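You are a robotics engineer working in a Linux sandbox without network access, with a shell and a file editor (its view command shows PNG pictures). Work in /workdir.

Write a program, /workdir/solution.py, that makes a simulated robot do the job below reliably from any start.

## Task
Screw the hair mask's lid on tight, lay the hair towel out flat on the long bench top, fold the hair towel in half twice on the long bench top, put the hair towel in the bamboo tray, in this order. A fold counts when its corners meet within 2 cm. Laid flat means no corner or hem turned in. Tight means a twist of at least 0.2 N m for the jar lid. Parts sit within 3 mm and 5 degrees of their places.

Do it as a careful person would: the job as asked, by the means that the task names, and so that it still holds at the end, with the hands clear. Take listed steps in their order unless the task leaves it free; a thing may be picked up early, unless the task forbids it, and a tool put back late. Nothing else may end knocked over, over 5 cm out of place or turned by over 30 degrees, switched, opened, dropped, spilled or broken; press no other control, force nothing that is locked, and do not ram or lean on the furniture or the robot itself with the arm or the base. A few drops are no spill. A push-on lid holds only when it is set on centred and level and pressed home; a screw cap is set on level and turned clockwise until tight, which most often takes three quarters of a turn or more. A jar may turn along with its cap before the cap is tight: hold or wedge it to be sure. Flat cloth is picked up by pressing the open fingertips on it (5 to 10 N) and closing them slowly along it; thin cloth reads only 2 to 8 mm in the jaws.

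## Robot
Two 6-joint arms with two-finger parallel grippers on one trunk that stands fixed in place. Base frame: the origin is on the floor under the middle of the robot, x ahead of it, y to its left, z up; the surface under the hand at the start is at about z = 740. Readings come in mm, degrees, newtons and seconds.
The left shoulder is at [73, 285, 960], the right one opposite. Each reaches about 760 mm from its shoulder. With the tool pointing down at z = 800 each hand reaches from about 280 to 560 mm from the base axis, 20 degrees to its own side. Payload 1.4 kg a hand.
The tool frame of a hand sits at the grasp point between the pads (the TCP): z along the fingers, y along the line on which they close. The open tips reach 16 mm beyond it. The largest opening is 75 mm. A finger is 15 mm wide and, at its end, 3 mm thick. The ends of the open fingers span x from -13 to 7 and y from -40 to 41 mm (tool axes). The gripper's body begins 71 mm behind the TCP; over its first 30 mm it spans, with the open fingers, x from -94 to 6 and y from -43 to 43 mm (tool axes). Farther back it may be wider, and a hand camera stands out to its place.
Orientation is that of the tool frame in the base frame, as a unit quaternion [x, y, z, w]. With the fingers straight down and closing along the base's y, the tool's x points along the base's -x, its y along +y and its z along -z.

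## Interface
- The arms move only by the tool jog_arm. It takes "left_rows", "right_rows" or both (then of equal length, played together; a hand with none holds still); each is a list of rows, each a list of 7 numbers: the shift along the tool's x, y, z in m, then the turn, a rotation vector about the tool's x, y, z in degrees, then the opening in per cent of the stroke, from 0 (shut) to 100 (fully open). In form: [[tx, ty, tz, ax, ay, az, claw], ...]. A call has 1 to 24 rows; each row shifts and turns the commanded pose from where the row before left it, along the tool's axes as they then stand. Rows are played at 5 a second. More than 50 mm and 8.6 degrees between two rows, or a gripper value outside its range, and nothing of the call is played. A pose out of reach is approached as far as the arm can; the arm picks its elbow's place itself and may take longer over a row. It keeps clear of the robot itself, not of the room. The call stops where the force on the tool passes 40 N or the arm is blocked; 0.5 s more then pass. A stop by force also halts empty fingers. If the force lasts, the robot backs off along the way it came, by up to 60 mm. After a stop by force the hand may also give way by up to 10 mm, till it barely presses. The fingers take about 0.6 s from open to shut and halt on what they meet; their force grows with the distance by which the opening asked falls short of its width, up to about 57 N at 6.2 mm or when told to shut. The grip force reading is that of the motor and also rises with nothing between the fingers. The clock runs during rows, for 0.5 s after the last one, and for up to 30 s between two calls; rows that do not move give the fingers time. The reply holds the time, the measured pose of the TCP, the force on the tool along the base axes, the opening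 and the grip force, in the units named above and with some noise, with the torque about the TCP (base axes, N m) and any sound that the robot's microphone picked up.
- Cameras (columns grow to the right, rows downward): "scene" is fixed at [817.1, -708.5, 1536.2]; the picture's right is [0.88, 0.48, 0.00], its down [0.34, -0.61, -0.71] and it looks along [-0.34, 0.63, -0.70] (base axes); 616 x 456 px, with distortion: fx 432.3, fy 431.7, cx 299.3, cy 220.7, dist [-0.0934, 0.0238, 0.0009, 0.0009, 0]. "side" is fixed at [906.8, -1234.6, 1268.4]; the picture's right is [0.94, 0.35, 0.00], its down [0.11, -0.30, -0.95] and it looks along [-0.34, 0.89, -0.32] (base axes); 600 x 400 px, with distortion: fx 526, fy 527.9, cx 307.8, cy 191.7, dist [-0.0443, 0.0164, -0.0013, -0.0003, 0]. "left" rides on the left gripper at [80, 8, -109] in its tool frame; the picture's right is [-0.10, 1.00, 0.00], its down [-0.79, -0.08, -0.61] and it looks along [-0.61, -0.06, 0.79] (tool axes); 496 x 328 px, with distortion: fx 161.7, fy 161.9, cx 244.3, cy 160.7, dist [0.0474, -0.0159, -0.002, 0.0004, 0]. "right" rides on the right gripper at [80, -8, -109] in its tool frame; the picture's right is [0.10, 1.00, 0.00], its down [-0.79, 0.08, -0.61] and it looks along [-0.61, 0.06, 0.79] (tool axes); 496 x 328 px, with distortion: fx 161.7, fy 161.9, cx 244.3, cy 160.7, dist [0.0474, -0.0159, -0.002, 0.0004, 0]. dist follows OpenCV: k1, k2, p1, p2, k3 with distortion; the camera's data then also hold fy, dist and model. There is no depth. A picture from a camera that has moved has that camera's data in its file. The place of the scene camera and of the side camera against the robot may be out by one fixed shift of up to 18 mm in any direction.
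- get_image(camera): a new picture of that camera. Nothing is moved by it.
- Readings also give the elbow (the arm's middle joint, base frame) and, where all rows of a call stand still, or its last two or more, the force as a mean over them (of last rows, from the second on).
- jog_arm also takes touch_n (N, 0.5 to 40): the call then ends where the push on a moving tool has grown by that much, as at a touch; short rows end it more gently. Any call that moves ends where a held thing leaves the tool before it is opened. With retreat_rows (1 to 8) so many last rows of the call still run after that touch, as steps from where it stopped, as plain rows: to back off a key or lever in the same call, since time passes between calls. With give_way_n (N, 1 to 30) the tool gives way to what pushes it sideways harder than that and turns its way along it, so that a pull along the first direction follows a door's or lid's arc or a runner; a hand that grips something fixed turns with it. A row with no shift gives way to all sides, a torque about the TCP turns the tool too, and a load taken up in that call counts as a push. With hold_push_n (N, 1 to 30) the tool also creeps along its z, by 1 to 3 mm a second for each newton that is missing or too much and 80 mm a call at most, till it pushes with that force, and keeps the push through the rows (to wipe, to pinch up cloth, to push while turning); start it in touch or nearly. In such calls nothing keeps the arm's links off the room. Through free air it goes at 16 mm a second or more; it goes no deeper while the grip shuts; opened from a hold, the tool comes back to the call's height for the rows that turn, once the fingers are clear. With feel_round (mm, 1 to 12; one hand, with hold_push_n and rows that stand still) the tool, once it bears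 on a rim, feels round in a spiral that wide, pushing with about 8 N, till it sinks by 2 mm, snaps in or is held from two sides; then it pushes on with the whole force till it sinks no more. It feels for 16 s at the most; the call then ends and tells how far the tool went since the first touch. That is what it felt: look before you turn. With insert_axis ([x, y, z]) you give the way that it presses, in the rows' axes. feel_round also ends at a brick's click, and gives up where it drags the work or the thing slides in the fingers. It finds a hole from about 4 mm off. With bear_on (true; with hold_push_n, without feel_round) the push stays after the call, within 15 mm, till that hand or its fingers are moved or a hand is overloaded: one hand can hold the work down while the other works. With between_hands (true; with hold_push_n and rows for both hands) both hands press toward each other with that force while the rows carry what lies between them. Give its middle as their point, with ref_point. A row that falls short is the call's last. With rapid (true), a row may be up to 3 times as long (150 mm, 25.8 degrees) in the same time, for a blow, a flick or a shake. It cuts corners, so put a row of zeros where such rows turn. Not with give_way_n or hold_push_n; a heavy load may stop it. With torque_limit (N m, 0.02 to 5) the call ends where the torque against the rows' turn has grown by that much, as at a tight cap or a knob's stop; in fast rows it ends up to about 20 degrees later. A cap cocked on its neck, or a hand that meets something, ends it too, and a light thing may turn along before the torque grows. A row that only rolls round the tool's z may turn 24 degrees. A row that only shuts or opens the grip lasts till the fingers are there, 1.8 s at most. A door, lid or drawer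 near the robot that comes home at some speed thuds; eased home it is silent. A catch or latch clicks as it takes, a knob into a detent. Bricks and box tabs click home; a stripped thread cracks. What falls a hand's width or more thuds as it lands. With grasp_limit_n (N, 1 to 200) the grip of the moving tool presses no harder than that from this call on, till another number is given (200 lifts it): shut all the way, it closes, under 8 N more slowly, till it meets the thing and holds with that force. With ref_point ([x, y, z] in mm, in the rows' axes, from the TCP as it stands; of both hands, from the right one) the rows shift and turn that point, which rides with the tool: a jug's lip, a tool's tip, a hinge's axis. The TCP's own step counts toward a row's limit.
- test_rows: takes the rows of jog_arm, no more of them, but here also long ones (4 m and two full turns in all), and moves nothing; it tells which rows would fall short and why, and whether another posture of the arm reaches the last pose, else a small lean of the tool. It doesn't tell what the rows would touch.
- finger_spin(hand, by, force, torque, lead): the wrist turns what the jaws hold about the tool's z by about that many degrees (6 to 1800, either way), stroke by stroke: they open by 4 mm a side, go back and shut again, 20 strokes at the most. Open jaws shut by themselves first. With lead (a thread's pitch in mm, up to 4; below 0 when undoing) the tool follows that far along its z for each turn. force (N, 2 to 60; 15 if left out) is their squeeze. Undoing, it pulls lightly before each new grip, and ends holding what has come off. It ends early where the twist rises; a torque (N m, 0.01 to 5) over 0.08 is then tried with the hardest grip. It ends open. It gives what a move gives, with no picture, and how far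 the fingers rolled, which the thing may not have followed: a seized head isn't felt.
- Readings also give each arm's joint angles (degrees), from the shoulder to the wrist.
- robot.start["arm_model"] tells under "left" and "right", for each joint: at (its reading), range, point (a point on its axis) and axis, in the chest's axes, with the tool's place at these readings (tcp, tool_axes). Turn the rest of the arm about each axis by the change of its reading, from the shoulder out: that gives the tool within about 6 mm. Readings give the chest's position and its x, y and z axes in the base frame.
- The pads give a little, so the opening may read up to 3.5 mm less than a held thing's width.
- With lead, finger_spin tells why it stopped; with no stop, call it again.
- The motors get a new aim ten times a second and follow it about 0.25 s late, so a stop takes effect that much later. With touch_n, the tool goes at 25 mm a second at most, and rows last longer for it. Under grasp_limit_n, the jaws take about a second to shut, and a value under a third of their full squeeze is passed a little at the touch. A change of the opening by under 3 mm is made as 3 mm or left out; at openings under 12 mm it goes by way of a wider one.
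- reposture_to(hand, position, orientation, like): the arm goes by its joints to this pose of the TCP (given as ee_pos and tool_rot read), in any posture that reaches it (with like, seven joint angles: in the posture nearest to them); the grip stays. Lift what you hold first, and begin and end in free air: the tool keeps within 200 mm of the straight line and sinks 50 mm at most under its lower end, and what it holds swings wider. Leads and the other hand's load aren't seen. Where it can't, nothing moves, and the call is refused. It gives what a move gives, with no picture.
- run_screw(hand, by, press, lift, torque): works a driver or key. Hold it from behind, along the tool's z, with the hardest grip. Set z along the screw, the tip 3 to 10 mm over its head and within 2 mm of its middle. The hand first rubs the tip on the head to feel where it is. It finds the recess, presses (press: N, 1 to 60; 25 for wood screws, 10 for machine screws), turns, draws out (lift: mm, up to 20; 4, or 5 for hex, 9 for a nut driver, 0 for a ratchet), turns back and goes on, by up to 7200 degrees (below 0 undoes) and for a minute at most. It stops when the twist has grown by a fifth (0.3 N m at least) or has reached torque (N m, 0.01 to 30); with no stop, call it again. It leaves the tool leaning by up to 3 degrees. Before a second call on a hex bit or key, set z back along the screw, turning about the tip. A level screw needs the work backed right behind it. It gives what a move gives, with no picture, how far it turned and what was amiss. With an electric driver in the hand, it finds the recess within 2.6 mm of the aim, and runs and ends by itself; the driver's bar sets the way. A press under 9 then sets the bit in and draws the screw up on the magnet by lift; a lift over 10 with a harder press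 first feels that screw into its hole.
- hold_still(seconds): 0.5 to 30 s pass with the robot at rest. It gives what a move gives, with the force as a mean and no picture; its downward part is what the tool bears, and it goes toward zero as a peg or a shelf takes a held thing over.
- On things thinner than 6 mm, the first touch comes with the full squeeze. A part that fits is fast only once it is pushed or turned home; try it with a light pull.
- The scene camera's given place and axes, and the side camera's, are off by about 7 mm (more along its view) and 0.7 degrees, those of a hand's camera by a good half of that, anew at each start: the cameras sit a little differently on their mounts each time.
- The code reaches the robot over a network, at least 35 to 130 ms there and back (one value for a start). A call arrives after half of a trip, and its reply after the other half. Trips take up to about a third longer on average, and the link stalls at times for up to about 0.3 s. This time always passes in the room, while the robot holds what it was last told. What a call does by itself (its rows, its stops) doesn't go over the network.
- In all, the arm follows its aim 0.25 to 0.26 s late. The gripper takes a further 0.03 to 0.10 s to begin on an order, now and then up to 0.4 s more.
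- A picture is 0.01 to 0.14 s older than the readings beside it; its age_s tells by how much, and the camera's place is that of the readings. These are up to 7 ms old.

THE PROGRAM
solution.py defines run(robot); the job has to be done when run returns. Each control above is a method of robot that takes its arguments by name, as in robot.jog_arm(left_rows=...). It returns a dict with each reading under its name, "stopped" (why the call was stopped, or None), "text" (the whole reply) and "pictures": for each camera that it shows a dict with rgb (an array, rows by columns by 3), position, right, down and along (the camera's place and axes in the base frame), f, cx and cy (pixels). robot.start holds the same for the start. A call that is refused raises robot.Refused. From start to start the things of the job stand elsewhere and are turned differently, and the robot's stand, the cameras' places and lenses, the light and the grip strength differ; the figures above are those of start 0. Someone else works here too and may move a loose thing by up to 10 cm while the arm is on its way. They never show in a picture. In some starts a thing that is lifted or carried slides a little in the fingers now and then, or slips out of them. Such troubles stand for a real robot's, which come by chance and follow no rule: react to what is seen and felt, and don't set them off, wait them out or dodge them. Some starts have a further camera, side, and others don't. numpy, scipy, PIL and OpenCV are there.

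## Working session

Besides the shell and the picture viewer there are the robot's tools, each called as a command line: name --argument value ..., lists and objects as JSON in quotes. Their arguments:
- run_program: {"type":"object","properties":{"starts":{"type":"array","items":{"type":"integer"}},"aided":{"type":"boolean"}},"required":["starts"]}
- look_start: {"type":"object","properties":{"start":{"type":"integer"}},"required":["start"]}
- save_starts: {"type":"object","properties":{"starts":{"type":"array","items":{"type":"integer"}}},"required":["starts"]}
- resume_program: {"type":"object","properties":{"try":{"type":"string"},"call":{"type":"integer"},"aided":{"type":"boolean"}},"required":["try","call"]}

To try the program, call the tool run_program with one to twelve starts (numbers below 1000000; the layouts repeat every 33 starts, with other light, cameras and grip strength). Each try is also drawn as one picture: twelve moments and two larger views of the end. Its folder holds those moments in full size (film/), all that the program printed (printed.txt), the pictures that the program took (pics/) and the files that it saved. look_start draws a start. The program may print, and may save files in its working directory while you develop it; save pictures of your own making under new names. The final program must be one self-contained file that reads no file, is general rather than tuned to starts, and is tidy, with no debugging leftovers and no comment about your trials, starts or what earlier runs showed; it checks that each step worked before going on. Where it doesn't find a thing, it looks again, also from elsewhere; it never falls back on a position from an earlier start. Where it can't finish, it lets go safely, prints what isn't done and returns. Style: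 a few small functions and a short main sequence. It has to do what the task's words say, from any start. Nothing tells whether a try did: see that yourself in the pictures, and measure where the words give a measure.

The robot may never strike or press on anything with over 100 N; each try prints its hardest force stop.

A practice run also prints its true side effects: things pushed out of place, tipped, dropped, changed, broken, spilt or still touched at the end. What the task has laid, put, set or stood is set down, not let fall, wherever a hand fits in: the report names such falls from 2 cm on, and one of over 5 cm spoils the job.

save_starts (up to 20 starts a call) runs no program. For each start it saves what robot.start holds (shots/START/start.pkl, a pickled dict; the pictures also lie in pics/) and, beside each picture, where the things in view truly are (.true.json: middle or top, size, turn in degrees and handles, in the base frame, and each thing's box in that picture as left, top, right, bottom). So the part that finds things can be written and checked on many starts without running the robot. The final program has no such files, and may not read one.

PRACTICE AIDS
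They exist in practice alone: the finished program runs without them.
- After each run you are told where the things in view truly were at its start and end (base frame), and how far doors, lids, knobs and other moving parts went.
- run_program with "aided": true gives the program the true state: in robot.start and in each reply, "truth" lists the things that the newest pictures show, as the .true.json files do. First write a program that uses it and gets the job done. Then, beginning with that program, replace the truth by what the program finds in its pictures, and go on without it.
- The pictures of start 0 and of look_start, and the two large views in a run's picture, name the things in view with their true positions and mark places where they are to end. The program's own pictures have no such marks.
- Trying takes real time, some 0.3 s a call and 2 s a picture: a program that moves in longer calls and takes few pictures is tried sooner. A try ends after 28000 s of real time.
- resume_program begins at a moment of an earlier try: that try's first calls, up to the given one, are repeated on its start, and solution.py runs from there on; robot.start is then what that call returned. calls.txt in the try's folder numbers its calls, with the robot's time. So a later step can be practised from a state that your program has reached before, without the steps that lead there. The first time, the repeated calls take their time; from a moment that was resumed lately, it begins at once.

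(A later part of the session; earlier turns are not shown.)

```bash
cd /workdir/dev; cat src/e_towel.py
```

```text
# ----------------------------------------------------------------- the towel

WIDTH, LENGTH = 262.0, 436.0
HELD = WIDTH / 2 - 9
JAWS = 44.0
REACH = 650.0
PINCH_PUSH = 7.0


def find_site(room):
    """Where the towel can lie flat with its corners in reach: x of the shape points away."""
    centres, best = grid([450, 0], 420, 7)[35:85].reshape(-1, 3), (np.inf, None)
    things = (room.tray.outline(12)[0], 22), (room.board.outline(12)[0], 12), (room.places[CLOSED][None], 90)
    for yaw in range(-30, 61, 5):
        towel = Shape([0, 0], yaw, (WIDTH, LENGTH))
        margins = [towel.outside(points - centres[:, None]).min(1) - gap for points, gap in things]
        margins.append(-25 - room.bench.outside(centres[:, None] + towel.outline(4)[0]).max(1))
        cost = abs(yaw) / 3 + sum(12 * np.maximum(-margin, 0) + np.maximum(20 - margin, 0) for margin in margins)
        for arm in room.body.arms:
            near, far, wrist = ((centres + towel.point([x, 180 * arm.sign]) - arm.base)[:, :2]
                                for x in (-HELD, HELD, HELD - 170))
            cost += np.maximum(norm(far) - 520, 0) / 2 + 10 * np.maximum(norm(wrist) - 485, 0)
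            cost += 4 * np.maximum(220 - near[:, 0], 0) + 4 * np.maximum(295 - norm(near), 0) + norm(wrist) / 50
        if cost.min() < best[0]:
            best = cost.min(), Shape(centres[cost.argmin()], yaw, (WIDTH, LENGTH))
    return best[1]


def cloth(picture, points):
    """A vote that is 1 on the towel and -1 off it."""
    return np.clip((TOWEL_TINT / 2 - 0.01 - picture.tints(points)) / 0.06, -1, 1)


class Patch:
    """The towel as pictures show it from above, within a square."""

    def __init__(self, room, pictures, centre, half, height=5.0):
        self.grid = grid(centre, half, 2, height)
        self.votes = blend(pictures, self.grid, cloth, 0.002)
        blue = ((self.votes > 0) & (room.bench.outside(self.grid) < 0)).astype(np.uint8)
        blue = cv2.morphologyEx(blue, cv2.MORPH_OPEN, np.ones((2, 2), np.uint8))
        blue[:-1, :-1] = blue[1:, 1:]
        _, labels, stats, _ = cv2.connectedComponentsWithStats(blue)
        large = np.flatnonzero(stats[1:, cv2.CC_STAT_AREA] > 100) + 1
        self.mask = np.isin(labels, large)
        self.points = self.grid[self.mask]

    def tip(self, direction):
        """The point that sticks out farthest in this direction."""
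        if not len(self.points):
            raise Trouble('the towel is not where it was laid')
        return self.points[(self.points @ direction).argmax()]

    def around(self, point, radius):
        return self.points[norm(self.points - point) < radius]

    def footing(self, arm, yaw, direction):
        """The farthest place in this direction where the arm's open jaws, across the yaw, both stand on cloth."""
        jaws = Shape([0, 0], yaw, (18, JAWS + 10)).outside(grid([0, 0], 36, 2)) < 0
        places = self.grid[cv2.filter2D(self.mask * 1.0, -1, jaws / jaws.sum()) > 0.97]
        places = places[norm((places - arm.base)[:, :2]) < REACH]
        if not len(places):
            raise Trouble('the towel is not where it was laid')
        return places[(places @ direction).argmax()]


def view(arm, point, height=130.0):
    """The pose from which the hand's camera has this point in the middle of its free view."""
    for pitch in range(0, 66, 3):
        back, _, up = turn(1, -pitch) @ [-83, 0, 125]
        ahead = back + (height + up) * np.tan(np.radians(pitch + 12))
        tip = at(point - ahead * unit(flat(point - arm.base)), height)
        if arm.reaches(tip, arm.posed(tip, pitch)):
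            break
    return arm.pose(tip, pitch)


def find_end(room, arm, guess, direction):
    """A place for a pinch just inside the towel's farthest tip in this direction, or None."""
    for _ in range(5):
        arm.grip = 56
        room.body.move({arm: view(arm, guess)})
        patch = Patch(room, [room.look(arm.name)], guess, 200)
        if not len(patch.points):
            return None
        tip = patch.tip(direction)
        last, guess = guess, patch.around(tip, 50).mean(0)
        log('end',arm.name,tip[:2],guess[:2],NEAR(tip))
        if norm(flat(guess - last)) < 20:
            return guess
    return None


def least_tilt(arm, point, yaw, drift=0):
    """How far the hand must tilt to come down on the point, and drift from it, with its jaws across the yaw."""
    places = at(point, 0), at(point, 45), at(point + drift, 0)
    return next((tilt for tilt in range(46) if all(arm.reaches(p, leaning(yaw, tilt)) for p in places)), np.inf)


def level_jaws(arm, point, yaw, drift=0):
    """The tool's axes for a pinch, with the jaws as nearly across the yaw as the arm allows."""
    for turned in sorted(range(-90, 91, 10), key=abs):
        tilt = least_tilt(arm, point, yaw + turned, drift)
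        if tilt < np.inf:
            return leaning(yaw + turned, tilt)
    raise Trouble('the %s hand cannot reach the towel' % arm.name)


def over(arm, place, height, share=0):
    """The pose for a pinch at a place: (point, yaw, drift). The drift is the hand's way while it closes."""
    point, _, drift = place
    tool = level_jaws(arm, *place)
    return at(point + share * drift, height + 8 * np.sin(np.radians(tilt_of(tool)))), tool


def touch(body, places, opening):
    """Press the open fingertips on the cloth."""
    for arm in places:
        arm.grip = opening
    body.move({arm: [over(arm, place, 40), over(arm, place, 14)] for arm, place in places.items()}, speed=130)
    body.settle(places, 2.5)
    body.move({arm: over(arm, place, 2) for arm, place in places.items()}, speed=25)
    body.press(places, PINCH_PUSH)


def gather(body, places):
    """Close the pressing fingertips along the cloth. True if all hands hold it."""
    body.move({arm: over(arm, place, 3, 1) for arm, place in places.items()}, push=PINCH_PUSH, opening=0, rows=8)
    body.press(places, PINCH_PUSH)
    log('pinch',[(a.name,a.gap,round(tilt_of(a.tool))) for a in places])
    return all(map(has_cloth, places))


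def pinch(body, places, opening):
    touch(body, places, opening)
    return gather(body, places)


def has_cloth(arm):
    return arm.grip == 0 and 1.5 < arm.gap < 30


def carry(body, routes, speed=120):
    """Move hands that hold the towel, and make sure that they still do."""
    if not body.move(routes, speed, smooth=True):
        raise Trouble('a hand met something')
    if not all(map(has_cloth, routes)):
        raise Trouble('the towel slipped out of the fingers')


def release(body, drifts, opening):
    """Open the fingers while they press lightly, which spreads the pinched cloth, and rise."""
    body.press(drifts, 3)
    body.move({arm: arm.shifted(drift) for arm, drift in drifts.items()}, push=3, opening=opening, rows=6)
    body.move({arm: arm.shifted(55 * UP) for arm in drifts}, speed=140)


def grab_end(room, arm, guess, direction, inset=0):
    """Pinch the towel at its farthest tip in this direction, or this much farther in."""
    for attempt in range(3):
        guess = find_end(room, arm, guess, direction)
        if guess is None:
            break
        point = guess - (inset + 8 * attempt) * direction
        if pinch(room.body, {arm: (point, bearing(point - arm.base), np.zeros(3))}, 52 + 8 * attempt):
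            return
        release(room.body, {arm: np.zeros(3)}, 52)
    raise Trouble('the towel could not be pinched')


def lay_tail(room, arm):
    """Let the towel hang from one hand, then draw it down so that its lowest corner trails.

    Returns the tip of that corner, as the other hand sees it.
    """
    body, site, other = room.body, room.site, room.body.other(arm)
    x = site.centre[0] - 20
    y = arm.sign * max(arm.sign * site.centre[1] - 160, 300 - np.sqrt(650 ** 2 - (x - 60) ** 2))
    start = arm.goal()[0]
    rise = [arm.pose(at(start, 200), 25), arm.pose(at((start + at([x, y], 0)) / 2, 470), 70)]
    carry(body, {arm: rise + [arm.pose(at([x, y], 530), 75)]}, 240)
    TW('hang')
    body.move({arm: [arm.pose(at([x, y + arm.sign * along], height), pitch)
                     for along, height, pitch in ((40, 480, 65), (280, 250, 40), (520, 65, 15))]}, smooth=True)
    TW('tail')
    middle = at([x, y + 80 * arm.sign], 0)
    body.move({other: view(other, middle, 220)})
    return Patch(room, [room.look(other.name)], middle, 300).tip(heading(90 * other.sign))


def facing(arm, point, yaw, tilt=0):
    """The hand with its jaws across this yaw; near the bench both fingertips are at one height."""
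    if point[2] < BENCH_Z + 60:
        return arm.pose(point, tilt, yaw=yaw)
    return arm.pose(point, tilt, np.clip(wrap(yaw - bearing(point - arm.base)), -100, 100))


def both(body, site, half, *stops):
    """Routes for hands that hold a line 2 * half long across the site: stops are (x, height, tilt)."""
    return {arm: [facing(arm, at(site.point([x, half * arm.sign]), height), site.yaw, tilt)
                  for x, height, tilt in stops] for arm in body.arms}


def stretch(body, site, stop):
    """Lift the cloth and draw the hands apart till it is taut. Returns half their distance."""
    half = norm(flat(body.left.tip - body.right.tip)) / 2 - 10
    carry(body, {arm: [arm.shifted(40 * UP)] + route for arm, route in both(body, site, half, stop).items()}, 200)
    while half < 260:
        half += 12
        body.move(both(body, site, half, stop), speed=60)
        taut = norm(body.left.tip - body.right.tip) / 2
        if half - taut > 10:
            break
    return taut


def clear_line(room, half, x):
    """The site, moved along its length till hands that let go at x, half out from its middle, miss the tray."""
    site = room.site
    side = np.sign((room.tray.centre - site.centre) @ site.axes[:, 1])
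    shift = next((s for s in range(0, 60, 5) if room.tray.outside(site.point([x, side * (half + JAWS - s)])) > 22), 60)
    if shift: log('   clear shift',shift)
    return Shape(site.point([0, -side * shift]), site.yaw)


def hold_diagonal(room, folded):
    """Get two opposite corners into the hands: the lowest point of a hanging towel is a corner.

    A folded towel is first taken well inside its edges, where only its top layer is caught.
    """
    body = room.body
    way = unit(flat(body.left.base - room.heap.centre))
    tip = room.heap.centre + 120 * way
    for hanging in range(5):
        holder = room.nearest(tip)
        taker = body.other(holder)
        body.move({taker: parked(taker)})
        grab_end(room, holder, tip - 30 * way, way, 25 * (folded and not hanging))
        tip, way = lay_tail(room, holder), heading(90 * taker.sign)
        log('tip',tip[:2],NEAR(tip),'apart %.0f'%norm(flat(tip - holder.tip)))
        if hanging and norm(flat(tip - holder.tip)) > 400:
            return grab_end(room, taker, tip - 30 * way, way)
        body.set_grip({holder: 56}, 3)
        body.move({holder: holder.shifted(80 * UP)})
    raise Trouble('the towel does not hang open')


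def lay_flaps(room):
    """Stretch the diagonal and lay it down, with the two other corners trailing outward."""
    body = room.body
    half = stretch(body, room.site, (100, 290, 35))
    TW('diagonal')
    line = clear_line(room, half, -108)
    body.move(both(body, line, half, (140, 215, 30), (-10, 80, 15), (-108, 14, 5)), smooth=True, speed=160)
    release(body, {arm: np.zeros(3) for arm in body.arms}, 52)
    TW('flaps')


def hem_signs(picture, points):
    """Where a hem shows that runs along the second index: as an outline, or as a thin shadow."""
    def beside(plane, steps):
        return np.roll(plane, steps, 0), np.roll(plane, -steps, 0)

    rgb = picture.colours(picture.pixels(points))
    on, light = (cv2.blur(np.nan_to_num(plane).astype(np.float32), (15, 1))
                 for plane in (cloth(picture, points), np.log(rgb.sum(-1) + 10)))
    inner, outer = beside(on, 4)
    shadow = (np.minimum(*beside(light, 3)) - light) / 0.03 - 0.4
    return np.clip(np.where(outer > 0.5, shadow, -outer), 0, 1) * (inner > 0.5)


def find_hem(pictures, site, side):
    """The long hem that lies on top and faces this side (1 is far), and how much of it shows."""
    lattice, best = grid([0, 0], 330, 2)[70:-70, :, :2] * [side, 1], (-1, None)
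    for turned in range(-44, 45, 4):
        points = Shape(site.centre, site.yaw + turned, height=6).point(lattice)
        signs = np.max([hem_signs(picture, points) for picture in pictures], 0)
        near = cv2.blur(cv2.dilate(signs, np.ones((9, 1))), (1, 5))
        score = cv2.blur(near, (int(LENGTH / 2), 1), borderType=cv2.BORDER_CONSTANT)
        if score.max() > best[0]:
            best = score.max(), Shape(points.reshape(-1, 3)[score.argmax()], site.yaw + turned)
    return best


def lay_edge(room, side):
    """Brush the hanging towel's free edge onto the bench and draw the held edge to this side."""
    body = room.body
    half = min(stretch(body, room.site, (-150 * side, 300, 5)), LENGTH / 2)
    TW('edge')
    line = clear_line(room, half, side * HELD)
    stops = (-150, 262, 5), (-140, 225, 5), (-45, 125, 5), (65, 40, 5), (HELD, 9, 5)
    body.move(both(body, line, half, *[(side * x, *rest) for x, *rest in stops]), smooth=True, speed=160)
    release(body, {arm: line.axes[:, 1] * arm.sign * JAWS / 2 for arm in body.arms}, JAWS)
    TW('released')


def boxed(points, yaw):
    """The smallest rectangle round the points, with its yaw as near to this one as can be."""
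    centre, size, turned = cv2.minAreaRect(points[:, :2].astype(np.float32))
    quarters = round((yaw - turned) / 90)
    return Shape(centre, turned + 90 * quarters, size[::-1] if quarters % 2 else size)


def outline(room, pictures, expected):
    """The rectangle that the towel fills, and the depth of the deepest dent in it."""
    patch = Patch(room, pictures, expected.centre, expected.size[1] / 2 + 160)
    if not len(patch.points):
        raise Trouble('the towel is not where it was laid')
    box = boxed(patch.points, expected.yaw)
    missing = cv2.distanceTransform(1 - patch.mask.astype(np.uint8), cv2.DIST_L2, 5) * 2
    return box, missing[box.outside(patch.grid) < 0].max()


def bluntness(room, picture, box, key):
    """How much of the tip is missing at the corner key = (far or near, left or right)."""
    patch = Patch(room, [picture], box.point(key * box.size / 2), 160, 4)
    if not len(patch.points):
        return np.inf
    near = patch.around(patch.tip(box.axes @ key), 100)
    square = boxed(near, box.yaw)
    return norm((near - square.point(key * (square.size + 2) / 2))[:, :2]).min()


class Sheet:
    """The towel as it lies, seen from above each of its corners."""

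    def __init__(self, room, expected, first=1):
        body, pictures = room.body, {}
        for side in first, -first:
            body.move({arm: view(arm, expected.point([side, arm.sign] * expected.size / 2 * [0.65, 0.8]), 170)
                       for arm in body.arms})
            pictures.update({(side, arm.sign): room.look(arm.name) for arm in body.arms})
        self.pictures = list(pictures.values())
        self.box, dent = outline(room, self.pictures, expected)
        blunt = max(bluntness(room, picture, self.box, key) for key, picture in pictures.items())
        self.flat = dent < 28 and blunt < 10 and all(self.box.size > [WIDTH - 8, LENGTH - 18])
        log('sheet',self.flat,self.box.centre[:2],'%.1f'%self.box.yaw,self.box.size,'dent %.0f blunt %.0f'%(dent,blunt)); TW('   ')


def hem_ends(room, hem, side):
    """For each hand, the place for a pinch at its end of the hem, as seen from right above."""
    body, frame = room.body, hem.axes * [side, 1]
    places = {arm: hem.centre + frame @ [-9, (LENGTH / 2 - 27) * arm.sign] for arm in body.arms}
    for _ in range(3):
        body.move({arm: view(arm, places[arm], 120) for arm in body.arms})
        last, places = places, {
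            arm: Patch(room, [room.look(arm.name)], places[arm], 130).footing(arm, hem.yaw, frame @ [0.7, arm.sign])
            for arm in body.arms}
        for arm in body.arms: log('hem end',arm.name,places[arm][:2],NEAR(places[arm]))
        if max(norm(flat(places[arm] - last[arm])) for arm in body.arms) < 25:
            break
    return places


def inward(arm, hem):
    """The way a hand goes while it closes, so that its inner finger stands still."""
    return -JAWS / 2 * arm.sign * hem.axes[:, 1]


def take_hem(room, hem, side):
    """Grip both ends of a long hem. True if both hands hold."""
    places = hem_ends(room, hem, side)
    return pinch(room.body, {arm: (place, hem.yaw, inward(arm, hem)) for arm, place in places.items()}, JAWS)


def lay_flat(room, folded):
    """Open the towel, then lift it by its top hem and lay it out, from either side in turn, till it is flat."""
    hold_diagonal(room, folded)
    lay_flaps(room)
    side = 1
    for _ in range(9):
        sheet = Sheet(room, room.site, -side)
        if sheet.flat:
            return sheet.box
        score, hem = find_hem(sheet.pictures, room.site, side)
        log('hem %.2f'%score,hem.yaw-room.site.yaw)
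        if score < 0.6:
            break
        if take_hem(room, hem, side):
            lay_edge(room, side)
            side = -side
        else:
            release(room.body, {arm: -inward(arm, hem) for arm in room.body.arms}, JAWS)
    raise Trouble('the towel does not come to lie flat')
```

```bash
cd /workdir/dev; cat src/c_room.py; cat src/b_sight.py
```

```text
# ------------------------------------------------------------------ the room

# Places (x, y to the arm's own side, height) with pitch and roll from which a hand views the bench.
VIEWS = [(300, 310, 215, 0, 0), (430, 330, 200, 3, 0), (400, 430, 170, 0, 75),
         (430, 170, 170, 0, -75), (600, 160, 130, 45, 0), (400, 160, 220, 6, 20),
         (560, 330, 300, 60, -40)]


class Room:
    """The robot and what it has found out about its bench."""

    def __init__(self, robot):
        self.robot, self.body = robot, Body(robot)
        self.cameras = {name: Camera(name, data, getattr(self.body, name, None))
                        for name, data in robot.start['pictures'].items()}
        self.places = {}
        self.bench = self.tray = self.board = self.heap = self.site = None
        self.slack = 0

    def look(self, name):
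        """A picture of this camera, taken anew if its arm had not come to rest."""
        camera = self.cameras[name]
        picture = Picture(camera, self.robot.get_image(camera=name)['pictures'][name])
        if camera.arm: log('   sway',name,(picture.tip - camera.arm.tip)@camera.arm.tool,rotation_vector(camera.arm.tool.T@picture.tool))
        if camera.arm and norm(picture.tip - camera.arm.tip) > 4:
            self.body.wait(0.6)
            picture = Picture(camera, self.robot.get_image(camera=name)['pictures'][name])
        return picture

    def tour(self, views):
        """Pictures of both hands from these views, and of the room's cameras."""
        pictures = []
        for x, y, height, pitch, roll in views:
            self.body.move({arm: arm.pose(at([x, y * arm.sign], height), pitch, roll * arm.sign)
                            for arm in self.body.arms}, speed=240)
            pictures += [self.look(arm.name) for arm in self.body.arms]
        return pictures + [self.look(name) for name, camera in self.cameras.items() if not camera.arm]

    def survey(self):
        """Calibrate the arms and find the things on the bench."""
        pictures = [Picture(self.cameras[name], data) for name, data in self.robot.start['pictures'].items()]
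        pictures += self.tour(VIEWS)
        self.bench = calibrate([p for p in pictures if p.camera.arm], find_bench(pictures))
        self.body.update(self.body.reply)
        for arm in self.body.arms:
            arm.aim = arm.aim + arm.offset
        for camera in self.cameras.values():
            camera.adapt(pictures, self.bench)
        self.take_stock(pictures, [JAR, LID])

    def take_stock(self, pictures, *states):
        """Find the things in these pictures, and in more of them if one is missing.

        The states are the sets of round things that may stand on the bench.
        """
        for views in VIEWS[::-2], VIEWS, None:
            self.tray = find_tray(pictures, self.bench)
            if self.tray:
                self.board, self.heap = find_board(pictures, self.bench, self.tray), find_heap(pictures, self.bench)
                for things in states:
                    self.places = {thing: thing.search(pictures, self.bench.centre, 780, self.is_open)
                                   for thing in things}
                    if all(found is not None for found in (self.board, self.heap, *self.places.values())):
                        return
            log('stock incomplete')
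            if views:
                pictures = self.tour(views)
        raise Trouble('not all things can be found on the bench')

    def find_towel(self):
        """Look over the bench for the towel, and for the tray."""
        for views in VIEWS[1::2], VIEWS:
            pictures = self.tour(views)
            self.tray, self.heap = find_tray(pictures, self.bench) or self.tray, find_heap(pictures, self.bench)
            log('tray err',TRAYERR(self.tray))
            if self.heap:
                return
        raise Trouble('the towel is not on the bench')

    def follow_tray(self, picture):
        """Take the tray's place from this picture, where it shows well enough."""
        tray = measure_tray([picture], self.tray) or find_tray([picture], self.bench)
        log('tray err',TRAYERR(tray),'was',TRAYERR(self.tray))
        self.tray = tray or self.tray

    def nearest(self, point):
        return min(self.body.arms, key=lambda arm: norm(point - arm.base))

    def is_open(self, points):
        return (self.bench.outside(points) < 0) & (self.tray.outside(points) > 0)

    def support(self, point, radius):
        """The height at which a round thing rests there: on the board, partly on it, or off it."""
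        return BOARD_HEIGHT * np.clip(0.6 - self.board.outside(point) / radius * 0.6, 0, 1)

    def clearance(self, points, but=None):
        """The distance from these points to the nearest thing that stands on the bench."""
        things = [Shape(place, radius=thing.width / 2) for thing, place in self.places.items() if thing is not but]
        return np.min([shape.outside(points) for shape in things + [self.tray, self.heap]], 0)

    def crowding(self, shape):
        """How far the things on the bench reach into the room that a towel of this shape needs."""
        things = (self.tray.outline(20)[0], 45), (self.board.outline(12)[0], 15), (self.places[CLOSED][None], 90)
        return sum(max(gap - shape.outside(points).min(), 0) for points, gap in things)

    def free_spot(self, arm, wish, thing, room=75, least_x=230):
        """The clear, flat spot nearest to the wish where this hand can stand upright."""
        points = grid(arm.base, 420, 10).reshape(-1, 3)
        free = np.min([self.clearance(points, thing), self.board.outside(points) + 10,
                       20 - self.bench.outside(points)], 0)
        reach = abs(norm(points[:, :2] - arm.base[:2]) - 355)
        cost = norm(points - at(wish, 0)) + 20 * np.maximum(room - free, 0) + 1e4 * ((reach > 50) | (points[:, 0] < least_x))
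        return points[cost.argmin()]


def parked(arm):
    return arm.pose(at([370, 450 * arm.sign], 220), 30)


def find_heap(pictures, bench):
    points = grid(bench.centre, 780, 5, 10)
    blue = blend(pictures, points, like(TOWEL_TINT)) * (bench.outside(points) < 0) > 0
    _, labels, stats, _ = cv2.connectedComponentsWithStats(blue.astype(np.uint8))
    if stats[1:, cv2.CC_STAT_AREA].max(initial=0) < 150:
        return None
    inside = points[labels == 1 + stats[1:, cv2.CC_STAT_AREA].argmax()]
    centre, size, yaw = cv2.minAreaRect(inside[:, :2].astype(np.float32))
    return Shape(centre, yaw, size)


# ------------------------------------------------------------------- cameras

class Camera:
    """A camera, fixed in the room or riding on an arm, with the error found in its mount."""

    def __init__(self, name, data, arm=None):
        self.name, self.arm, self.error = name, arm, np.zeros(6)
        self.place, self.axes = given_pose(data)
        if arm:
            tcp, tool = arm.read_pose
            self.place, self.axes = tool.T @ (self.place - tcp) - TIP, tool.T @ self.axes

    def adapt(self, pictures, bench):
        """Learn how warm and how bright the bench top looks to this camera."""
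        points = grid(bench.centre, 800, 12).reshape(-1, 3)
        points = points[bench.outside(points) < 0]
        seen = np.concatenate([p.colours(p.pixels(points)) for p in pictures if p.camera is self])
        seen = seen[warmth(seen) > 0.05]
        self.wood, self.light = np.median(warmth(seen)), np.percentile(seen.sum(-1), 70)


def given_pose(data):
    return np.array(data['position']), np.array([data['right'], data['down'], data['along']]).T


def warmth(rgb):
    """Above 0 for wood, about 0 for grey, well below 0 for the towel."""
    return (rgb[..., 0] - rgb[..., 2]) / (rgb.sum(-1) + 15)


# Corners of the parts of a hand that its own camera sees, in tool axes from the fingertips.
FINGER = np.array([[9, -1, 2], [9, 5, 2], [12, 25, -62], [12, 25, -95], [-35, -1, -85]])
PALM = np.array([[12, y, z] for y in (-44, 44) for z in (-79, -120)])


class Picture:
    def __init__(self, camera, data):
        self.camera = camera
        self.rgb = cv2.GaussianBlur(np.asarray(data['rgb'], np.float32), (0, 0), 0.6)
        self.focal = np.array([data['f'], data.get('fy', data['f'])])
        self.middle = np.array([data['cx'], data['cy']])
        self.dist = np.array(data.get('dist', np.zeros(5)), float)
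        if camera.arm:
            place, axes = given_pose(data)
            tool = axes @ camera.axes.T
            self.read_tip = place - tool @ camera.place
            self.q = inverse(camera.arm.base, self.read_tip, tool)
        self.locate()
        self.hand = np.zeros(self.rgb.shape[:2], np.uint8)
        if camera.arm:
            finger = FINGER + [0, camera.arm.gap / 2, 0]
            for part in finger, finger * [1, -1, 1], PALM:
                outline = self.pixels(self.tip + part @ self.tool.T).round().astype(np.int32)
                cv2.fillConvexPoly(self.hand, cv2.convexHull(outline), 1)

    def locate(self):
        camera, arm = self.camera, self.camera.arm
        self.tip, self.tool = chain(arm.base, self.q + arm.offset)[2:] if arm else (0, np.eye(3))
        self.place = self.tip + self.tool @ (camera.place + camera.error[:3])
        self.axes = self.tool @ camera.axes @ rotation(camera.error[3:])

    def distorted(self, xy):
        k1, k2, p1, p2 = self.dist[:4]
        square = (xy ** 2).sum(-1, keepdims=True)
        return (xy * (1 + k1 * square + k2 * square ** 2) + [p2, p1] * (square + 2 * xy ** 2)
                + 2 * np.array([p1, p2]) * xy.prod(-1, keepdims=True))

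    def pixels(self, points):
        """Where points show; those out of view come far outside the picture."""
        local = (points - self.place) @ self.axes
        xy = local[..., :2] / np.maximum(local[..., 2:], 0.1 * norm(local)[..., None])
        inside = norm(xy)[..., None] < 1.85
        return np.where(inside, self.distorted(xy) * self.focal, -1e4) + self.middle

    def local_rays(self, pixels):
        xy = seen = (pixels - self.middle) / self.focal
        for _ in range(6):
            xy = xy + seen - self.distorted(xy)
        return unit(np.concatenate([xy, np.ones_like(xy[..., :1])], -1))

    def rays(self, pixels):
        return self.local_rays(pixels) @ self.axes.T

    def colours(self, pixels):
        """The colours at these pixels, NaN outside the picture."""
        rows, columns = pixels[..., 1], pixels[..., 0]
        return np.stack([map_coordinates(plane, [rows, columns], order=1, cval=np.nan)
                         for plane in self.rgb.transpose(2, 0, 1)], -1)

    def tint(self, rgb):
        """Warmth beyond that of the bench top; NaN where the dark robot is in the way."""
        tint, light = warmth(rgb) - self.camera.wood, rgb.sum(-1) / self.camera.light
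        hidden = (light < 0.15) | ((light < 0.5) & (abs(tint - GREY_TINT) < 0.065))
        return np.where(hidden, np.nan, tint)

    def tints(self, points):
        pixels = self.pixels(points)
        hidden = map_coordinates(self.hand, [pixels[..., 1], pixels[..., 0]], order=0)
        return np.where(hidden, np.nan, self.tint(self.colours(pixels)))

    def sharpness(self, points):
        """Pixels for each square millimetre of a level surface at these points."""
        way = self.place - points
        return self.focal[0] ** 2 * abs(way[..., 2]) / norm(way) ** 3

    def edges(self, pixels, normal, feature, reach):
        """Near each pixel, where the feature falls most steeply along the normal, and how far."""
        steps = np.arange(-reach - 1.5, reach + 1.6, 0.5)
        line = pixels[:, None] + steps[:, None] * normal[:, None]
        along = normal[:, None, ::-1] * [1, -1]
        profile = feature(sum(self.colours(line + k * along) for k in (-1, 0, 1)) / 3)
        fall = np.nan_to_num(profile[:, :-4] - profile[:, 4:])
        best = fall[:, 1:-1].argmax(1)
        before, peak, after = (fall[np.arange(len(best)), best + k] for k in range(3))
        shift = steps[best + 3] + (after - before) / np.maximum(8 * peak - 4 * (before + after), 1e-9)
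        clear = (np.maximum(before, after) <= peak) & (np.minimum(before, after) > 0)
        return pixels + shift[:, None] * normal, np.where(clear, peak, 0)

    def normals(self, points, outward):
        """In the picture, the outward direction of a level edge through each point."""
        pixels = self.pixels(points)
        normal = unit(self.pixels(points + np.cross(UP, outward)) - pixels)[:, ::-1] * [1, -1]
        return normal * np.sign((normal * (self.pixels(points + outward) - pixels)).sum(1))[:, None]


# ------------------------------------------------------------ finding things

BENCH_SIZE, TRAY_SIZE, BOARD_SIZE = (810.0, 1400.0), (330.0, 220.0), (170.0, 80.0)
TRAY_HEIGHT, BOARD_HEIGHT = 30.0, 8.0
GREY_TINT, TRAY_TINT, TOWEL_TINT = -0.115, 0.08, -0.29


def grid(centre, half, step, height=0.0):
    """Points of a square on a level; the first index runs along x and the second along y."""
    steps = np.arange(-(half // step), half // step + 1) * step
    return at(centre, height) + np.stack(np.meshgrid(steps, steps, [0], indexing='ij'), -1)[:, :, 0]


class Shape:
    """A level rectangle whose first side runs along its yaw; with a radius it grows round."""

    def __init__(self, centre, yaw=0.0, size=(0, 0), height=0.0, radius=0.0):
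        self.centre, self.yaw, self.size = at(centre, height), yaw, np.array(size, float)
        self.height, self.radius, self.axes = height, radius, turn(2, yaw)[:, :2]

    def point(self, local):
        return self.centre + np.asarray(local) @ self.axes.T

    def outside(self, points):
        """How far points lie outside it; below 0 inside."""
        beyond = abs((points - self.centre) @ self.axes) - self.size / 2
        return norm(np.maximum(beyond, 0)) + np.minimum(beyond.max(-1), 0) - self.radius

    def outline(self, count):
        """So many points along each side, and the outward direction at each."""
        shares = np.linspace(-1, 1, count + 2)[1:-1, None]
        sides = np.array([[1, 0], [0, 1], [-1, 0], [0, -1]])
        points = np.concatenate([side + shares * side[::-1] for side in sides]) * self.size / 2
        return self.point(points), np.repeat(sides, count, 0) @ self.axes.T


def blend(pictures, points, vote, doubt=0.03):
    """The pictures' votes for these points, weighed by sharpness; 0 where none sees them."""
    votes = np.array([vote(picture, points) for picture in pictures])
    weights = np.array([p.sharpness(points) for p in pictures]) * ~np.isnan(votes)
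    return (np.nansum(votes * weights, 0) / (weights.sum(0) + doubt)).astype(np.float32)


def match(votes, points, band, size=(0, 0), radius=0.0, allowed=True):
    """The shape with the most votes just inside its outline and the fewest just outside."""
    step, height = points[1, 0, 0] - points[0, 0, 0], points[0, 0, 2] - BENCH_Z
    around = grid([0, 0], norm(np.array(size)) / 2 + radius + band, step)
    best = -np.inf, None
    for yaw in range(-90, 90, 2) if size[0] else [0]:
        outside = Shape([0, 0], yaw, size, radius=radius).outside(around)
        inner, outer = (np.clip(k * outside / step, 0, 1) * (abs(outside) < band) for k in (-1, 1))
        kernel = (inner / inner.sum() - outer / outer.sum()).astype(np.float32)
        score = cv2.filter2D(votes, -1, kernel, borderType=cv2.BORDER_CONSTANT) * allowed
        if score.max() > best[0]:
            best = score.max(), Shape(points.reshape(-1, 3)[score.argmax()], yaw, size, height, radius)
    return best


def like(tint):
    """A vote that is 1 for this tint, and -1 for the bench top and for what is far from both."""
    return lambda picture, points: np.clip(1.4 - 3 * abs(picture.tints(points) / tint - 1), -1, 1)


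def find_bench(pictures):
    def wooden(picture, points):
        seen = picture.colours(picture.pixels(points))
        return np.where(seen.sum(-1) > 150, np.clip(warmth(seen) / 0.05 - 1.3, -1, 1), np.nan)

    points = grid([400, 100], 1600, 16)
    return match(blend(pictures, points, wooden, 0.003), points, 80, BENCH_SIZE)[1]


def find_tray(pictures, bench):
    points = grid(bench.centre, 780, 5, 0.6 * TRAY_HEIGHT)
    votes = blend(pictures, points, like(TRAY_TINT))
    score, rough = match(votes, points, 30, TRAY_SIZE, allowed=bench.outside(points) < -80)
    return measure_tray(pictures, rough) if score > 0.5 else None


def measure_tray(pictures, rough):
    """The tray by its outline in the hands' pictures, or None if that is not near the rough place."""
    def moved(x):
        return Shape(rough.centre[:2] + x[:2], rough.yaw + x[2], TRAY_SIZE, TRAY_HEIGHT)

    def misfit(x):
        points = moved(x).outline(25)[0]
        return np.concatenate([x / 30] + [((picture.pixels(points - drop) - pixels) * normal).sum(1)[good]
                                          for picture, drop, pixels, normal, good in found])

    x = np.zeros(3)
    for reach in (14, 8, 4):
        (points, outward), found = moved(x).outline(25), []
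        for picture in (picture for picture in pictures if picture.camera.arm):
            drop = (((picture.place - points) * outward).sum(1) > 0)[:, None] * TRAY_HEIGHT * UP
            normal = picture.normals(points - drop, outward)
            pixels, fall = picture.edges(picture.pixels(points - drop), normal, picture.tint, reach)
            inner, outer = (picture.tint(picture.colours(pixels + k * normal)) for k in (-2.5, 2.5))
            good = (fall > 0.015) & (inner > TRAY_TINT / 2) & (abs(outer) < TRAY_TINT / 2)
            found.append((picture, drop, pixels, normal, good))
        x = least_squares(misfit, x, loss='soft_l1').x
    seen = sum(good.reshape(4, -1).sum(1) for *_, good in found)
    return moved(x) if min(seen[0] + seen[2], seen[1] + seen[3]) >= 10 else None


def find_board(pictures, bench, tray):
    """The board has the bench's colour, but it is paler and has sharp edges."""
    def paler(picture, points):
        seen = picture.colours(picture.pixels(points))
        wood = (abs(picture.tint(seen)) < 0.04).astype(np.float32)
        light = np.log(np.nan_to_num(seen.sum(-1)) + 1) * wood
        around = cv2.blur(light, (9, 9)) / (cv2.blur(wood, (9, 9)) + 1e-6)
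        return np.where(wood > 0, np.clip((light - around) / 0.07, -1, 1), np.nan)

    points = grid([350, 0], 720, 3, BOARD_HEIGHT)
    votes = blend([picture for picture in pictures if picture.camera.arm], points, paler)
    votes *= (bench.outside(points) < -15) & (tray.outside(points) > 30)
    score, board = match(votes, points, 9, BOARD_SIZE)
    return board if score > 0.4 else None


class Round:
    """A round thing: its tint and the rings (radius, height) that make its outline."""

    def __init__(self, name, tint, width, rings):
        self.name, self.tint, self.width, self.rings = name, tint, width, rings
        self.top_radius, self.height = rings[0]

    def search(self, pictures, near, half, allowed):
        """Its rough place within a square, or None."""
        points = grid(near, half, 3, self.height + 2)
        votes = blend(pictures, points, like(self.tint))
        score, shape = match(votes, points, 12, radius=self.top_radius, allowed=allowed(points))
        return at(shape.centre, 0) if score > 0.6 else None

    def measure(self, picture, foot):
        """The middle of its foot by its outline in one picture, or None."""
        circle = np.array([heading(angle) for angle in range(0, 360, 5)])
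        normal, sign = circle[::2, :2], np.sign(self.tint)
        rings = np.concatenate([radius * circle + height * UP for radius, height in self.rings])
        for reach in (9, 5, 3):
            outline = rings[(picture.pixels(foot + rings) @ normal.T).argmax(0)]
            pixels, fall = picture.edges(picture.pixels(foot + outline), normal,
                                         lambda rgb: sign * picture.tint(rgb), reach)
            inner = picture.tint(picture.colours(pixels - 2.5 * normal))
            outer = picture.tint(picture.colours(pixels + 2.5 * normal))
            good = (fall > 0.015) & (abs(inner / self.tint - 1) < 0.6) & (abs(outer) < 0.045)
            if good.sum() < 14:
                return None

            def misfit(shift):
                seen = picture.pixels(foot + flat(shift) + outline)
                return ((seen - pixels) * normal).sum(1)[good]

            foot = foot + flat(least_squares(misfit, [0, 0], loss='soft_l1').x)
        return foot


JAR = Round('jar', -0.07, 56, [(25, 56), (28, 44), (28, 40)])
LID = Round('lid', 0.12, 58, [(29, 14), (29, 0)])
CLOSED = Round('closed jar', 0.12, 58, [(29, 61), (29, 47)])


# --------------------------------------------------------------- calibration

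# How far the joints (degrees), a camera's mount (mm, degrees) and the fingertips (mm) may be out.
ARM_DOUBT = np.array([1.5, 2.0, 2.0, 3.0, 3.0, 3.0, 2.5, 2.5, 2.5, 0.3, 0.3, 0.3])
TIP_DOUBT = 4.0
PLAY = 0.35


def bench_edges(picture, bench, reach):
    """Rays (camera axes) to the edges of the bench top, with each one's place on the outline."""
    points, outward = bench.outline(70)
    normal = picture.normals(points, outward)
    pixels, fall = picture.edges(picture.pixels(points), normal, warmth, reach)
    inner, outer = (picture.colours(pixels + k * normal) for k in (-3, 3))
    good = ((fall > 0.02) & (warmth(inner) > 0.07) & (warmth(outer) < 0.6 * warmth(inner))
            & (warmth(outer) > -0.1) & (outer.sum(-1) > 0.5 * inner.sum(-1))
            & (((points - picture.place) * outward).sum(1) > 0))
    return np.flatnonzero(good), picture.local_rays(pixels[good])


def edge_misfit(picture, points, outward, rays, slack):
    """How far the rays miss the edges, less what the play in the joints explains."""
    planes = unit(np.cross(points - picture.place, np.cross(UP, outward))) @ picture.axes
    miss = (planes * rays).sum(1) * picture.focal[0]
    weight = 1 / np.sqrt(1 + abs(miss) / slack)
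    lever = np.cross(rays, planes) * weight[:, None] * picture.focal[0] * np.radians(PLAY)
    play = np.linalg.solve(lever.T @ lever + np.eye(3), lever.T @ (weight * miss))
    return np.r_[weight * miss - lever @ play, play, (picture.tip - picture.read_tip) / TIP_DOUBT]


def calibrate(pictures, rough):
    """Fit the bench, the joints' offsets and the hand cameras' mounts to the bench's edges."""
    cameras = list(dict.fromkeys(picture.camera for picture in pictures))

    def assume(x):
        for camera, errors in zip(cameras, x[3:].reshape(-1, 12) * ARM_DOUBT):
            camera.arm.offset, camera.error = errors[:6], errors[6:]
        for picture in pictures:
            picture.locate()
        return Shape(rough.centre[:2] + 10 * x[:2], rough.yaw + x[2], BENCH_SIZE)

    def misfit(x):
        points, outward = assume(x).outline(70)
        return np.concatenate([x[3:], x[:3] / 5] + [
            edge_misfit(picture, points[index], outward[index], rays, reach / 4)
            for picture, (index, rays) in zip(pictures, found)])

    x = np.zeros(3 + 12 * len(cameras))
    for reach in (24, 24, 14, 14, 7, 7, 4, 4, 4):
        bench = assume(x)
        found = [bench_edges(picture, bench, reach) for picture in pictures]
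        misses = misfit(x)
        slopes = [(misfit(x + step) - misses) / 0.01 for step in 0.01 * np.eye(len(x))]
        x = x - np.linalg.lstsq(np.transpose(slopes), misses, rcond=None)[0]
    return assume(x)
```

```bash
cd /workdir/dev; cat job_all.py; cat pk.py; cat build.py; cat ed.py; ls; cat ../solution.py
```

```text
import sys; sys.path.insert(0,'/workdir/dev')
import dv,jp,traceback
def run(robot):
    S=dv.Spy(robot); jp.G['S']=S
    init=dv.Room.__init__
    def made(room,r): init(room,r); jp.G['b']=room.body
    dv.Room.__init__=made
    try: dv.run(S)
    except Exception: dv.log('ERROR',*[l.strip()[-90:] for l in traceback.format_exc().split('\n') if 'File' in l or ': ' in l][-4:])
    dv.log('END',S.n,'t %.0f'%S.t)
from tw import *
def packet(S,room,b):
    G['b']=b; room.places={CLOSED:np.array([250,-560,740.])}; room.slack=30
    a=b.left; a.grip=75; pic(S,'left','right'); C=S.C(); c=np.array(S.truth['hair towel']['centre'])
    box=Shape(c,bearing(C.mean(0)-c)-62,(131,218))
    b.move({b.right:parked(b.right),a:view(a,box.centre,200)})
    box=outline(room,[room.look(a.name)],box)[0]; state(S,box,'start'); return a,box
def even(room,arm,box,side,out=100,pull=30,high=30):
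    b=room.body; o=side*box.axes[:,1]
    straddle(room,arm,box,side,0,62,10,30,out)
    start,tool=arm.goal(); tw_=unit(flat(start-arm.base))
    def way(*st): return {arm:[leaned(arm,at(start+x*o,h),tool,tw_) for x,h in st]}
    carry(b,way((0,high),(pull-15,max(36,high/2)),(pull,20)),100); LOC(box,'over')
    b.move(way((pull+13,20)),60,opening=40,rows=8); b.move(way((pull+27,20)),60,opening=70,rows=3)
    place=Shape(box.centre+pull*o,box.yaw,(131,218))
    b.move({arm:way((pull+27,110))[arm]+[view(arm,place.centre,200)]},speed=120)
    return outline(room,[room.look(arm.name)],place)[0]
def hang(room,arm,box,out):
    poses,place=bench_way(room,arm,lift_packet(room,arm,box,1,out),box,1)
    return outline(room,[lay_packet(room,arm,poses,place)],place)[0]
def tray(S,room,box):
    try: put_in_tray(room,box,1)
    except Trouble as e: log('## trouble',e)
    state(S,Shape(room.tray.centre,room.tray.yaw-90+180*(np.cos(np.radians(room.tray.yaw))<0),(131,218)),'tray')
def strip_of(S,room,b):
    G['b']=b; room.places={CLOSED:np.array([250,-560,740.])}; room.slack=30
    pic(S,'left'); return check_strip(room,strip_box(S))
def midfold(S,room,strip,side=1,opening=56,end=150,x=0):
    b=room.body; arm=room.nearest(room.tray.centre); al=side*strip.axes[:,1]
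    b.move({b.other(arm):parked(b.other(arm))})
    log('strip',strip.centre,strip.yaw); LOC(strip,'before')
    pinch(b,{arm:(strip.point([x,0]),strip.yaw,np.zeros(3))},opening); LOC(strip,'pinched')
    start,tool=arm.goal()
    def way(*st): return {arm:[leaned(arm,at(start+y*al,h),tool,-al,l) for y,h,l in st]}
    carry(b,way((0,60,0),(0,150,0),(-20,265,10),(end-320,265,20))); LOC(strip,'up'); log('lean',rotation_vector(arm.tool@tool.T)); pic(S,arm.name,'right')
    b.move(way((end-310,235,20),(end-190,185,30)),speed=100); LOC(strip,'touched'); pic(S,arm.name)
    b.move(way((end-110,118,40),(end-30,42,45),(end,20,45)),speed=100); b.settle([arm]); LOC(strip,'over')
    b.set_grip({arm:30},4)
    b.move({arm:leaned(arm,arm.goal()[0]-60*arm.goal()[1][:,2],arm.goal()[1],-al)},speed=100)
    place=Shape(start+(end-95)*al,strip.yaw,(131,218))
    b.move({arm:view(arm,place.centre,200)})
    box=outline(room,[room.look(arm.name)],place)[0]; log('box',box.size,(box.centre-place.centre)@place.axes,box.yaw-place.yaw); LOC(box,'laid')
    return box
"""src pieces -> one file without the development calls"""
import glob,re,ast,sys,builtins
text=''.join(open(f).read() for f in sorted(glob.glob('/workdir/dev/src/*.py')))
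keep=[l for l in text.split('\n') if not re.match(r'\s*((if|for) [^:]*: )?(log|REL|LJ|TW|LOC|PAIRS|PIC)\(',l)]
text='\n'.join(keep); tree=ast.parse(text)
stored={n.id for n in ast.walk(tree) if isinstance(n,ast.Name) and isinstance(n.ctx,ast.Store)}|{n.name for n in ast.walk(tree) if isinstance(n,(ast.FunctionDef,ast.ClassDef,ast.ExceptHandler))}|{a.arg for a in ast.walk(tree) if isinstance(a,ast.arg)}|{(a.asname or a.name) for a in ast.walk(tree) if isinstance(a,ast.alias)}
used={n.id for n in ast.walk(tree) if isinstance(n,ast.Name) and isinstance(n.ctx,ast.Load)}|{n.attr for n in ast.walk(tree) if isinstance(n,ast.Attribute)}
names={n.id for n in ast.walk(tree) if isinstance(n,ast.Name) and isinstance(n.ctx,ast.Load)}
print('undefined',names-stored-set(dir(builtins)),'unused',stored-used-{None,'_','run','__init__'})
print('lines',len(keep),'long',[i+1 for i,l in enumerate(keep) if len(l)>120])
open(sys.argv[1] if len(sys.argv)>1 else '/workdir/solution.py','w').write(text)
def sub(p,a,b,cnt=1):
    s=open(p).read(); assert a in s,(p,a[:50]); open(p,'w').write(s.replace(a,b) if cnt==0 else s.replace(a,b,cnt))
def between(p,a,z,b):
    s=open(p).read(); i=s.index(a); j=s.index(z,i) if z else len(s); open(p,'w').write(s[:i]+b+s[j:])
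A,B,C,D,E,F,G=['/workdir/dev/src/'+n for n in('a_core.py','b_sight.py','c_room.py','d_jar.py','e_towel.py','f_fold.py','g_main.py')]
__pycache__
_e.py
build.py
cache
cal.py
cam.py
dry.py
dv.py
ed.py
f_regrip.py
fake.py
fit0.py
fit1.py
job_all.py
job_jar.py
job_towel.py
jp.py
last.py
ld.py
lg.sh
lib0.py
lidfit.py
mkcache.py
mp.py
ms.py
pk.py
pl.py
ps.py
sheet.py
src
src_v45
src_v62
src_v75
src_v79
stiff.py
t.py
t_cal2.py
t_dry.py
t_dry2.py
t_extra.py
t_f1.py
t_find.py
t_lay.py
t_lean.py
t_mask.py
t_mid.py
t_ortho.py
t_pose.py
t_reach.py
t_sheets.py
t_site.py
t_strip.py
t_truthfit.py
t_votes.py
tips.py
tmp.py
tw.py
tw_old.py
import sys; sys.path.insert(0,'/workdir/dev')
from pk import *
@guard
def run(S,room,b):
    a,box=packet(S,room,b); dv.FEED=40
    for i in range(2):
        box=hang(room,a,box,88); state(S,box,'even %d'%i)
```

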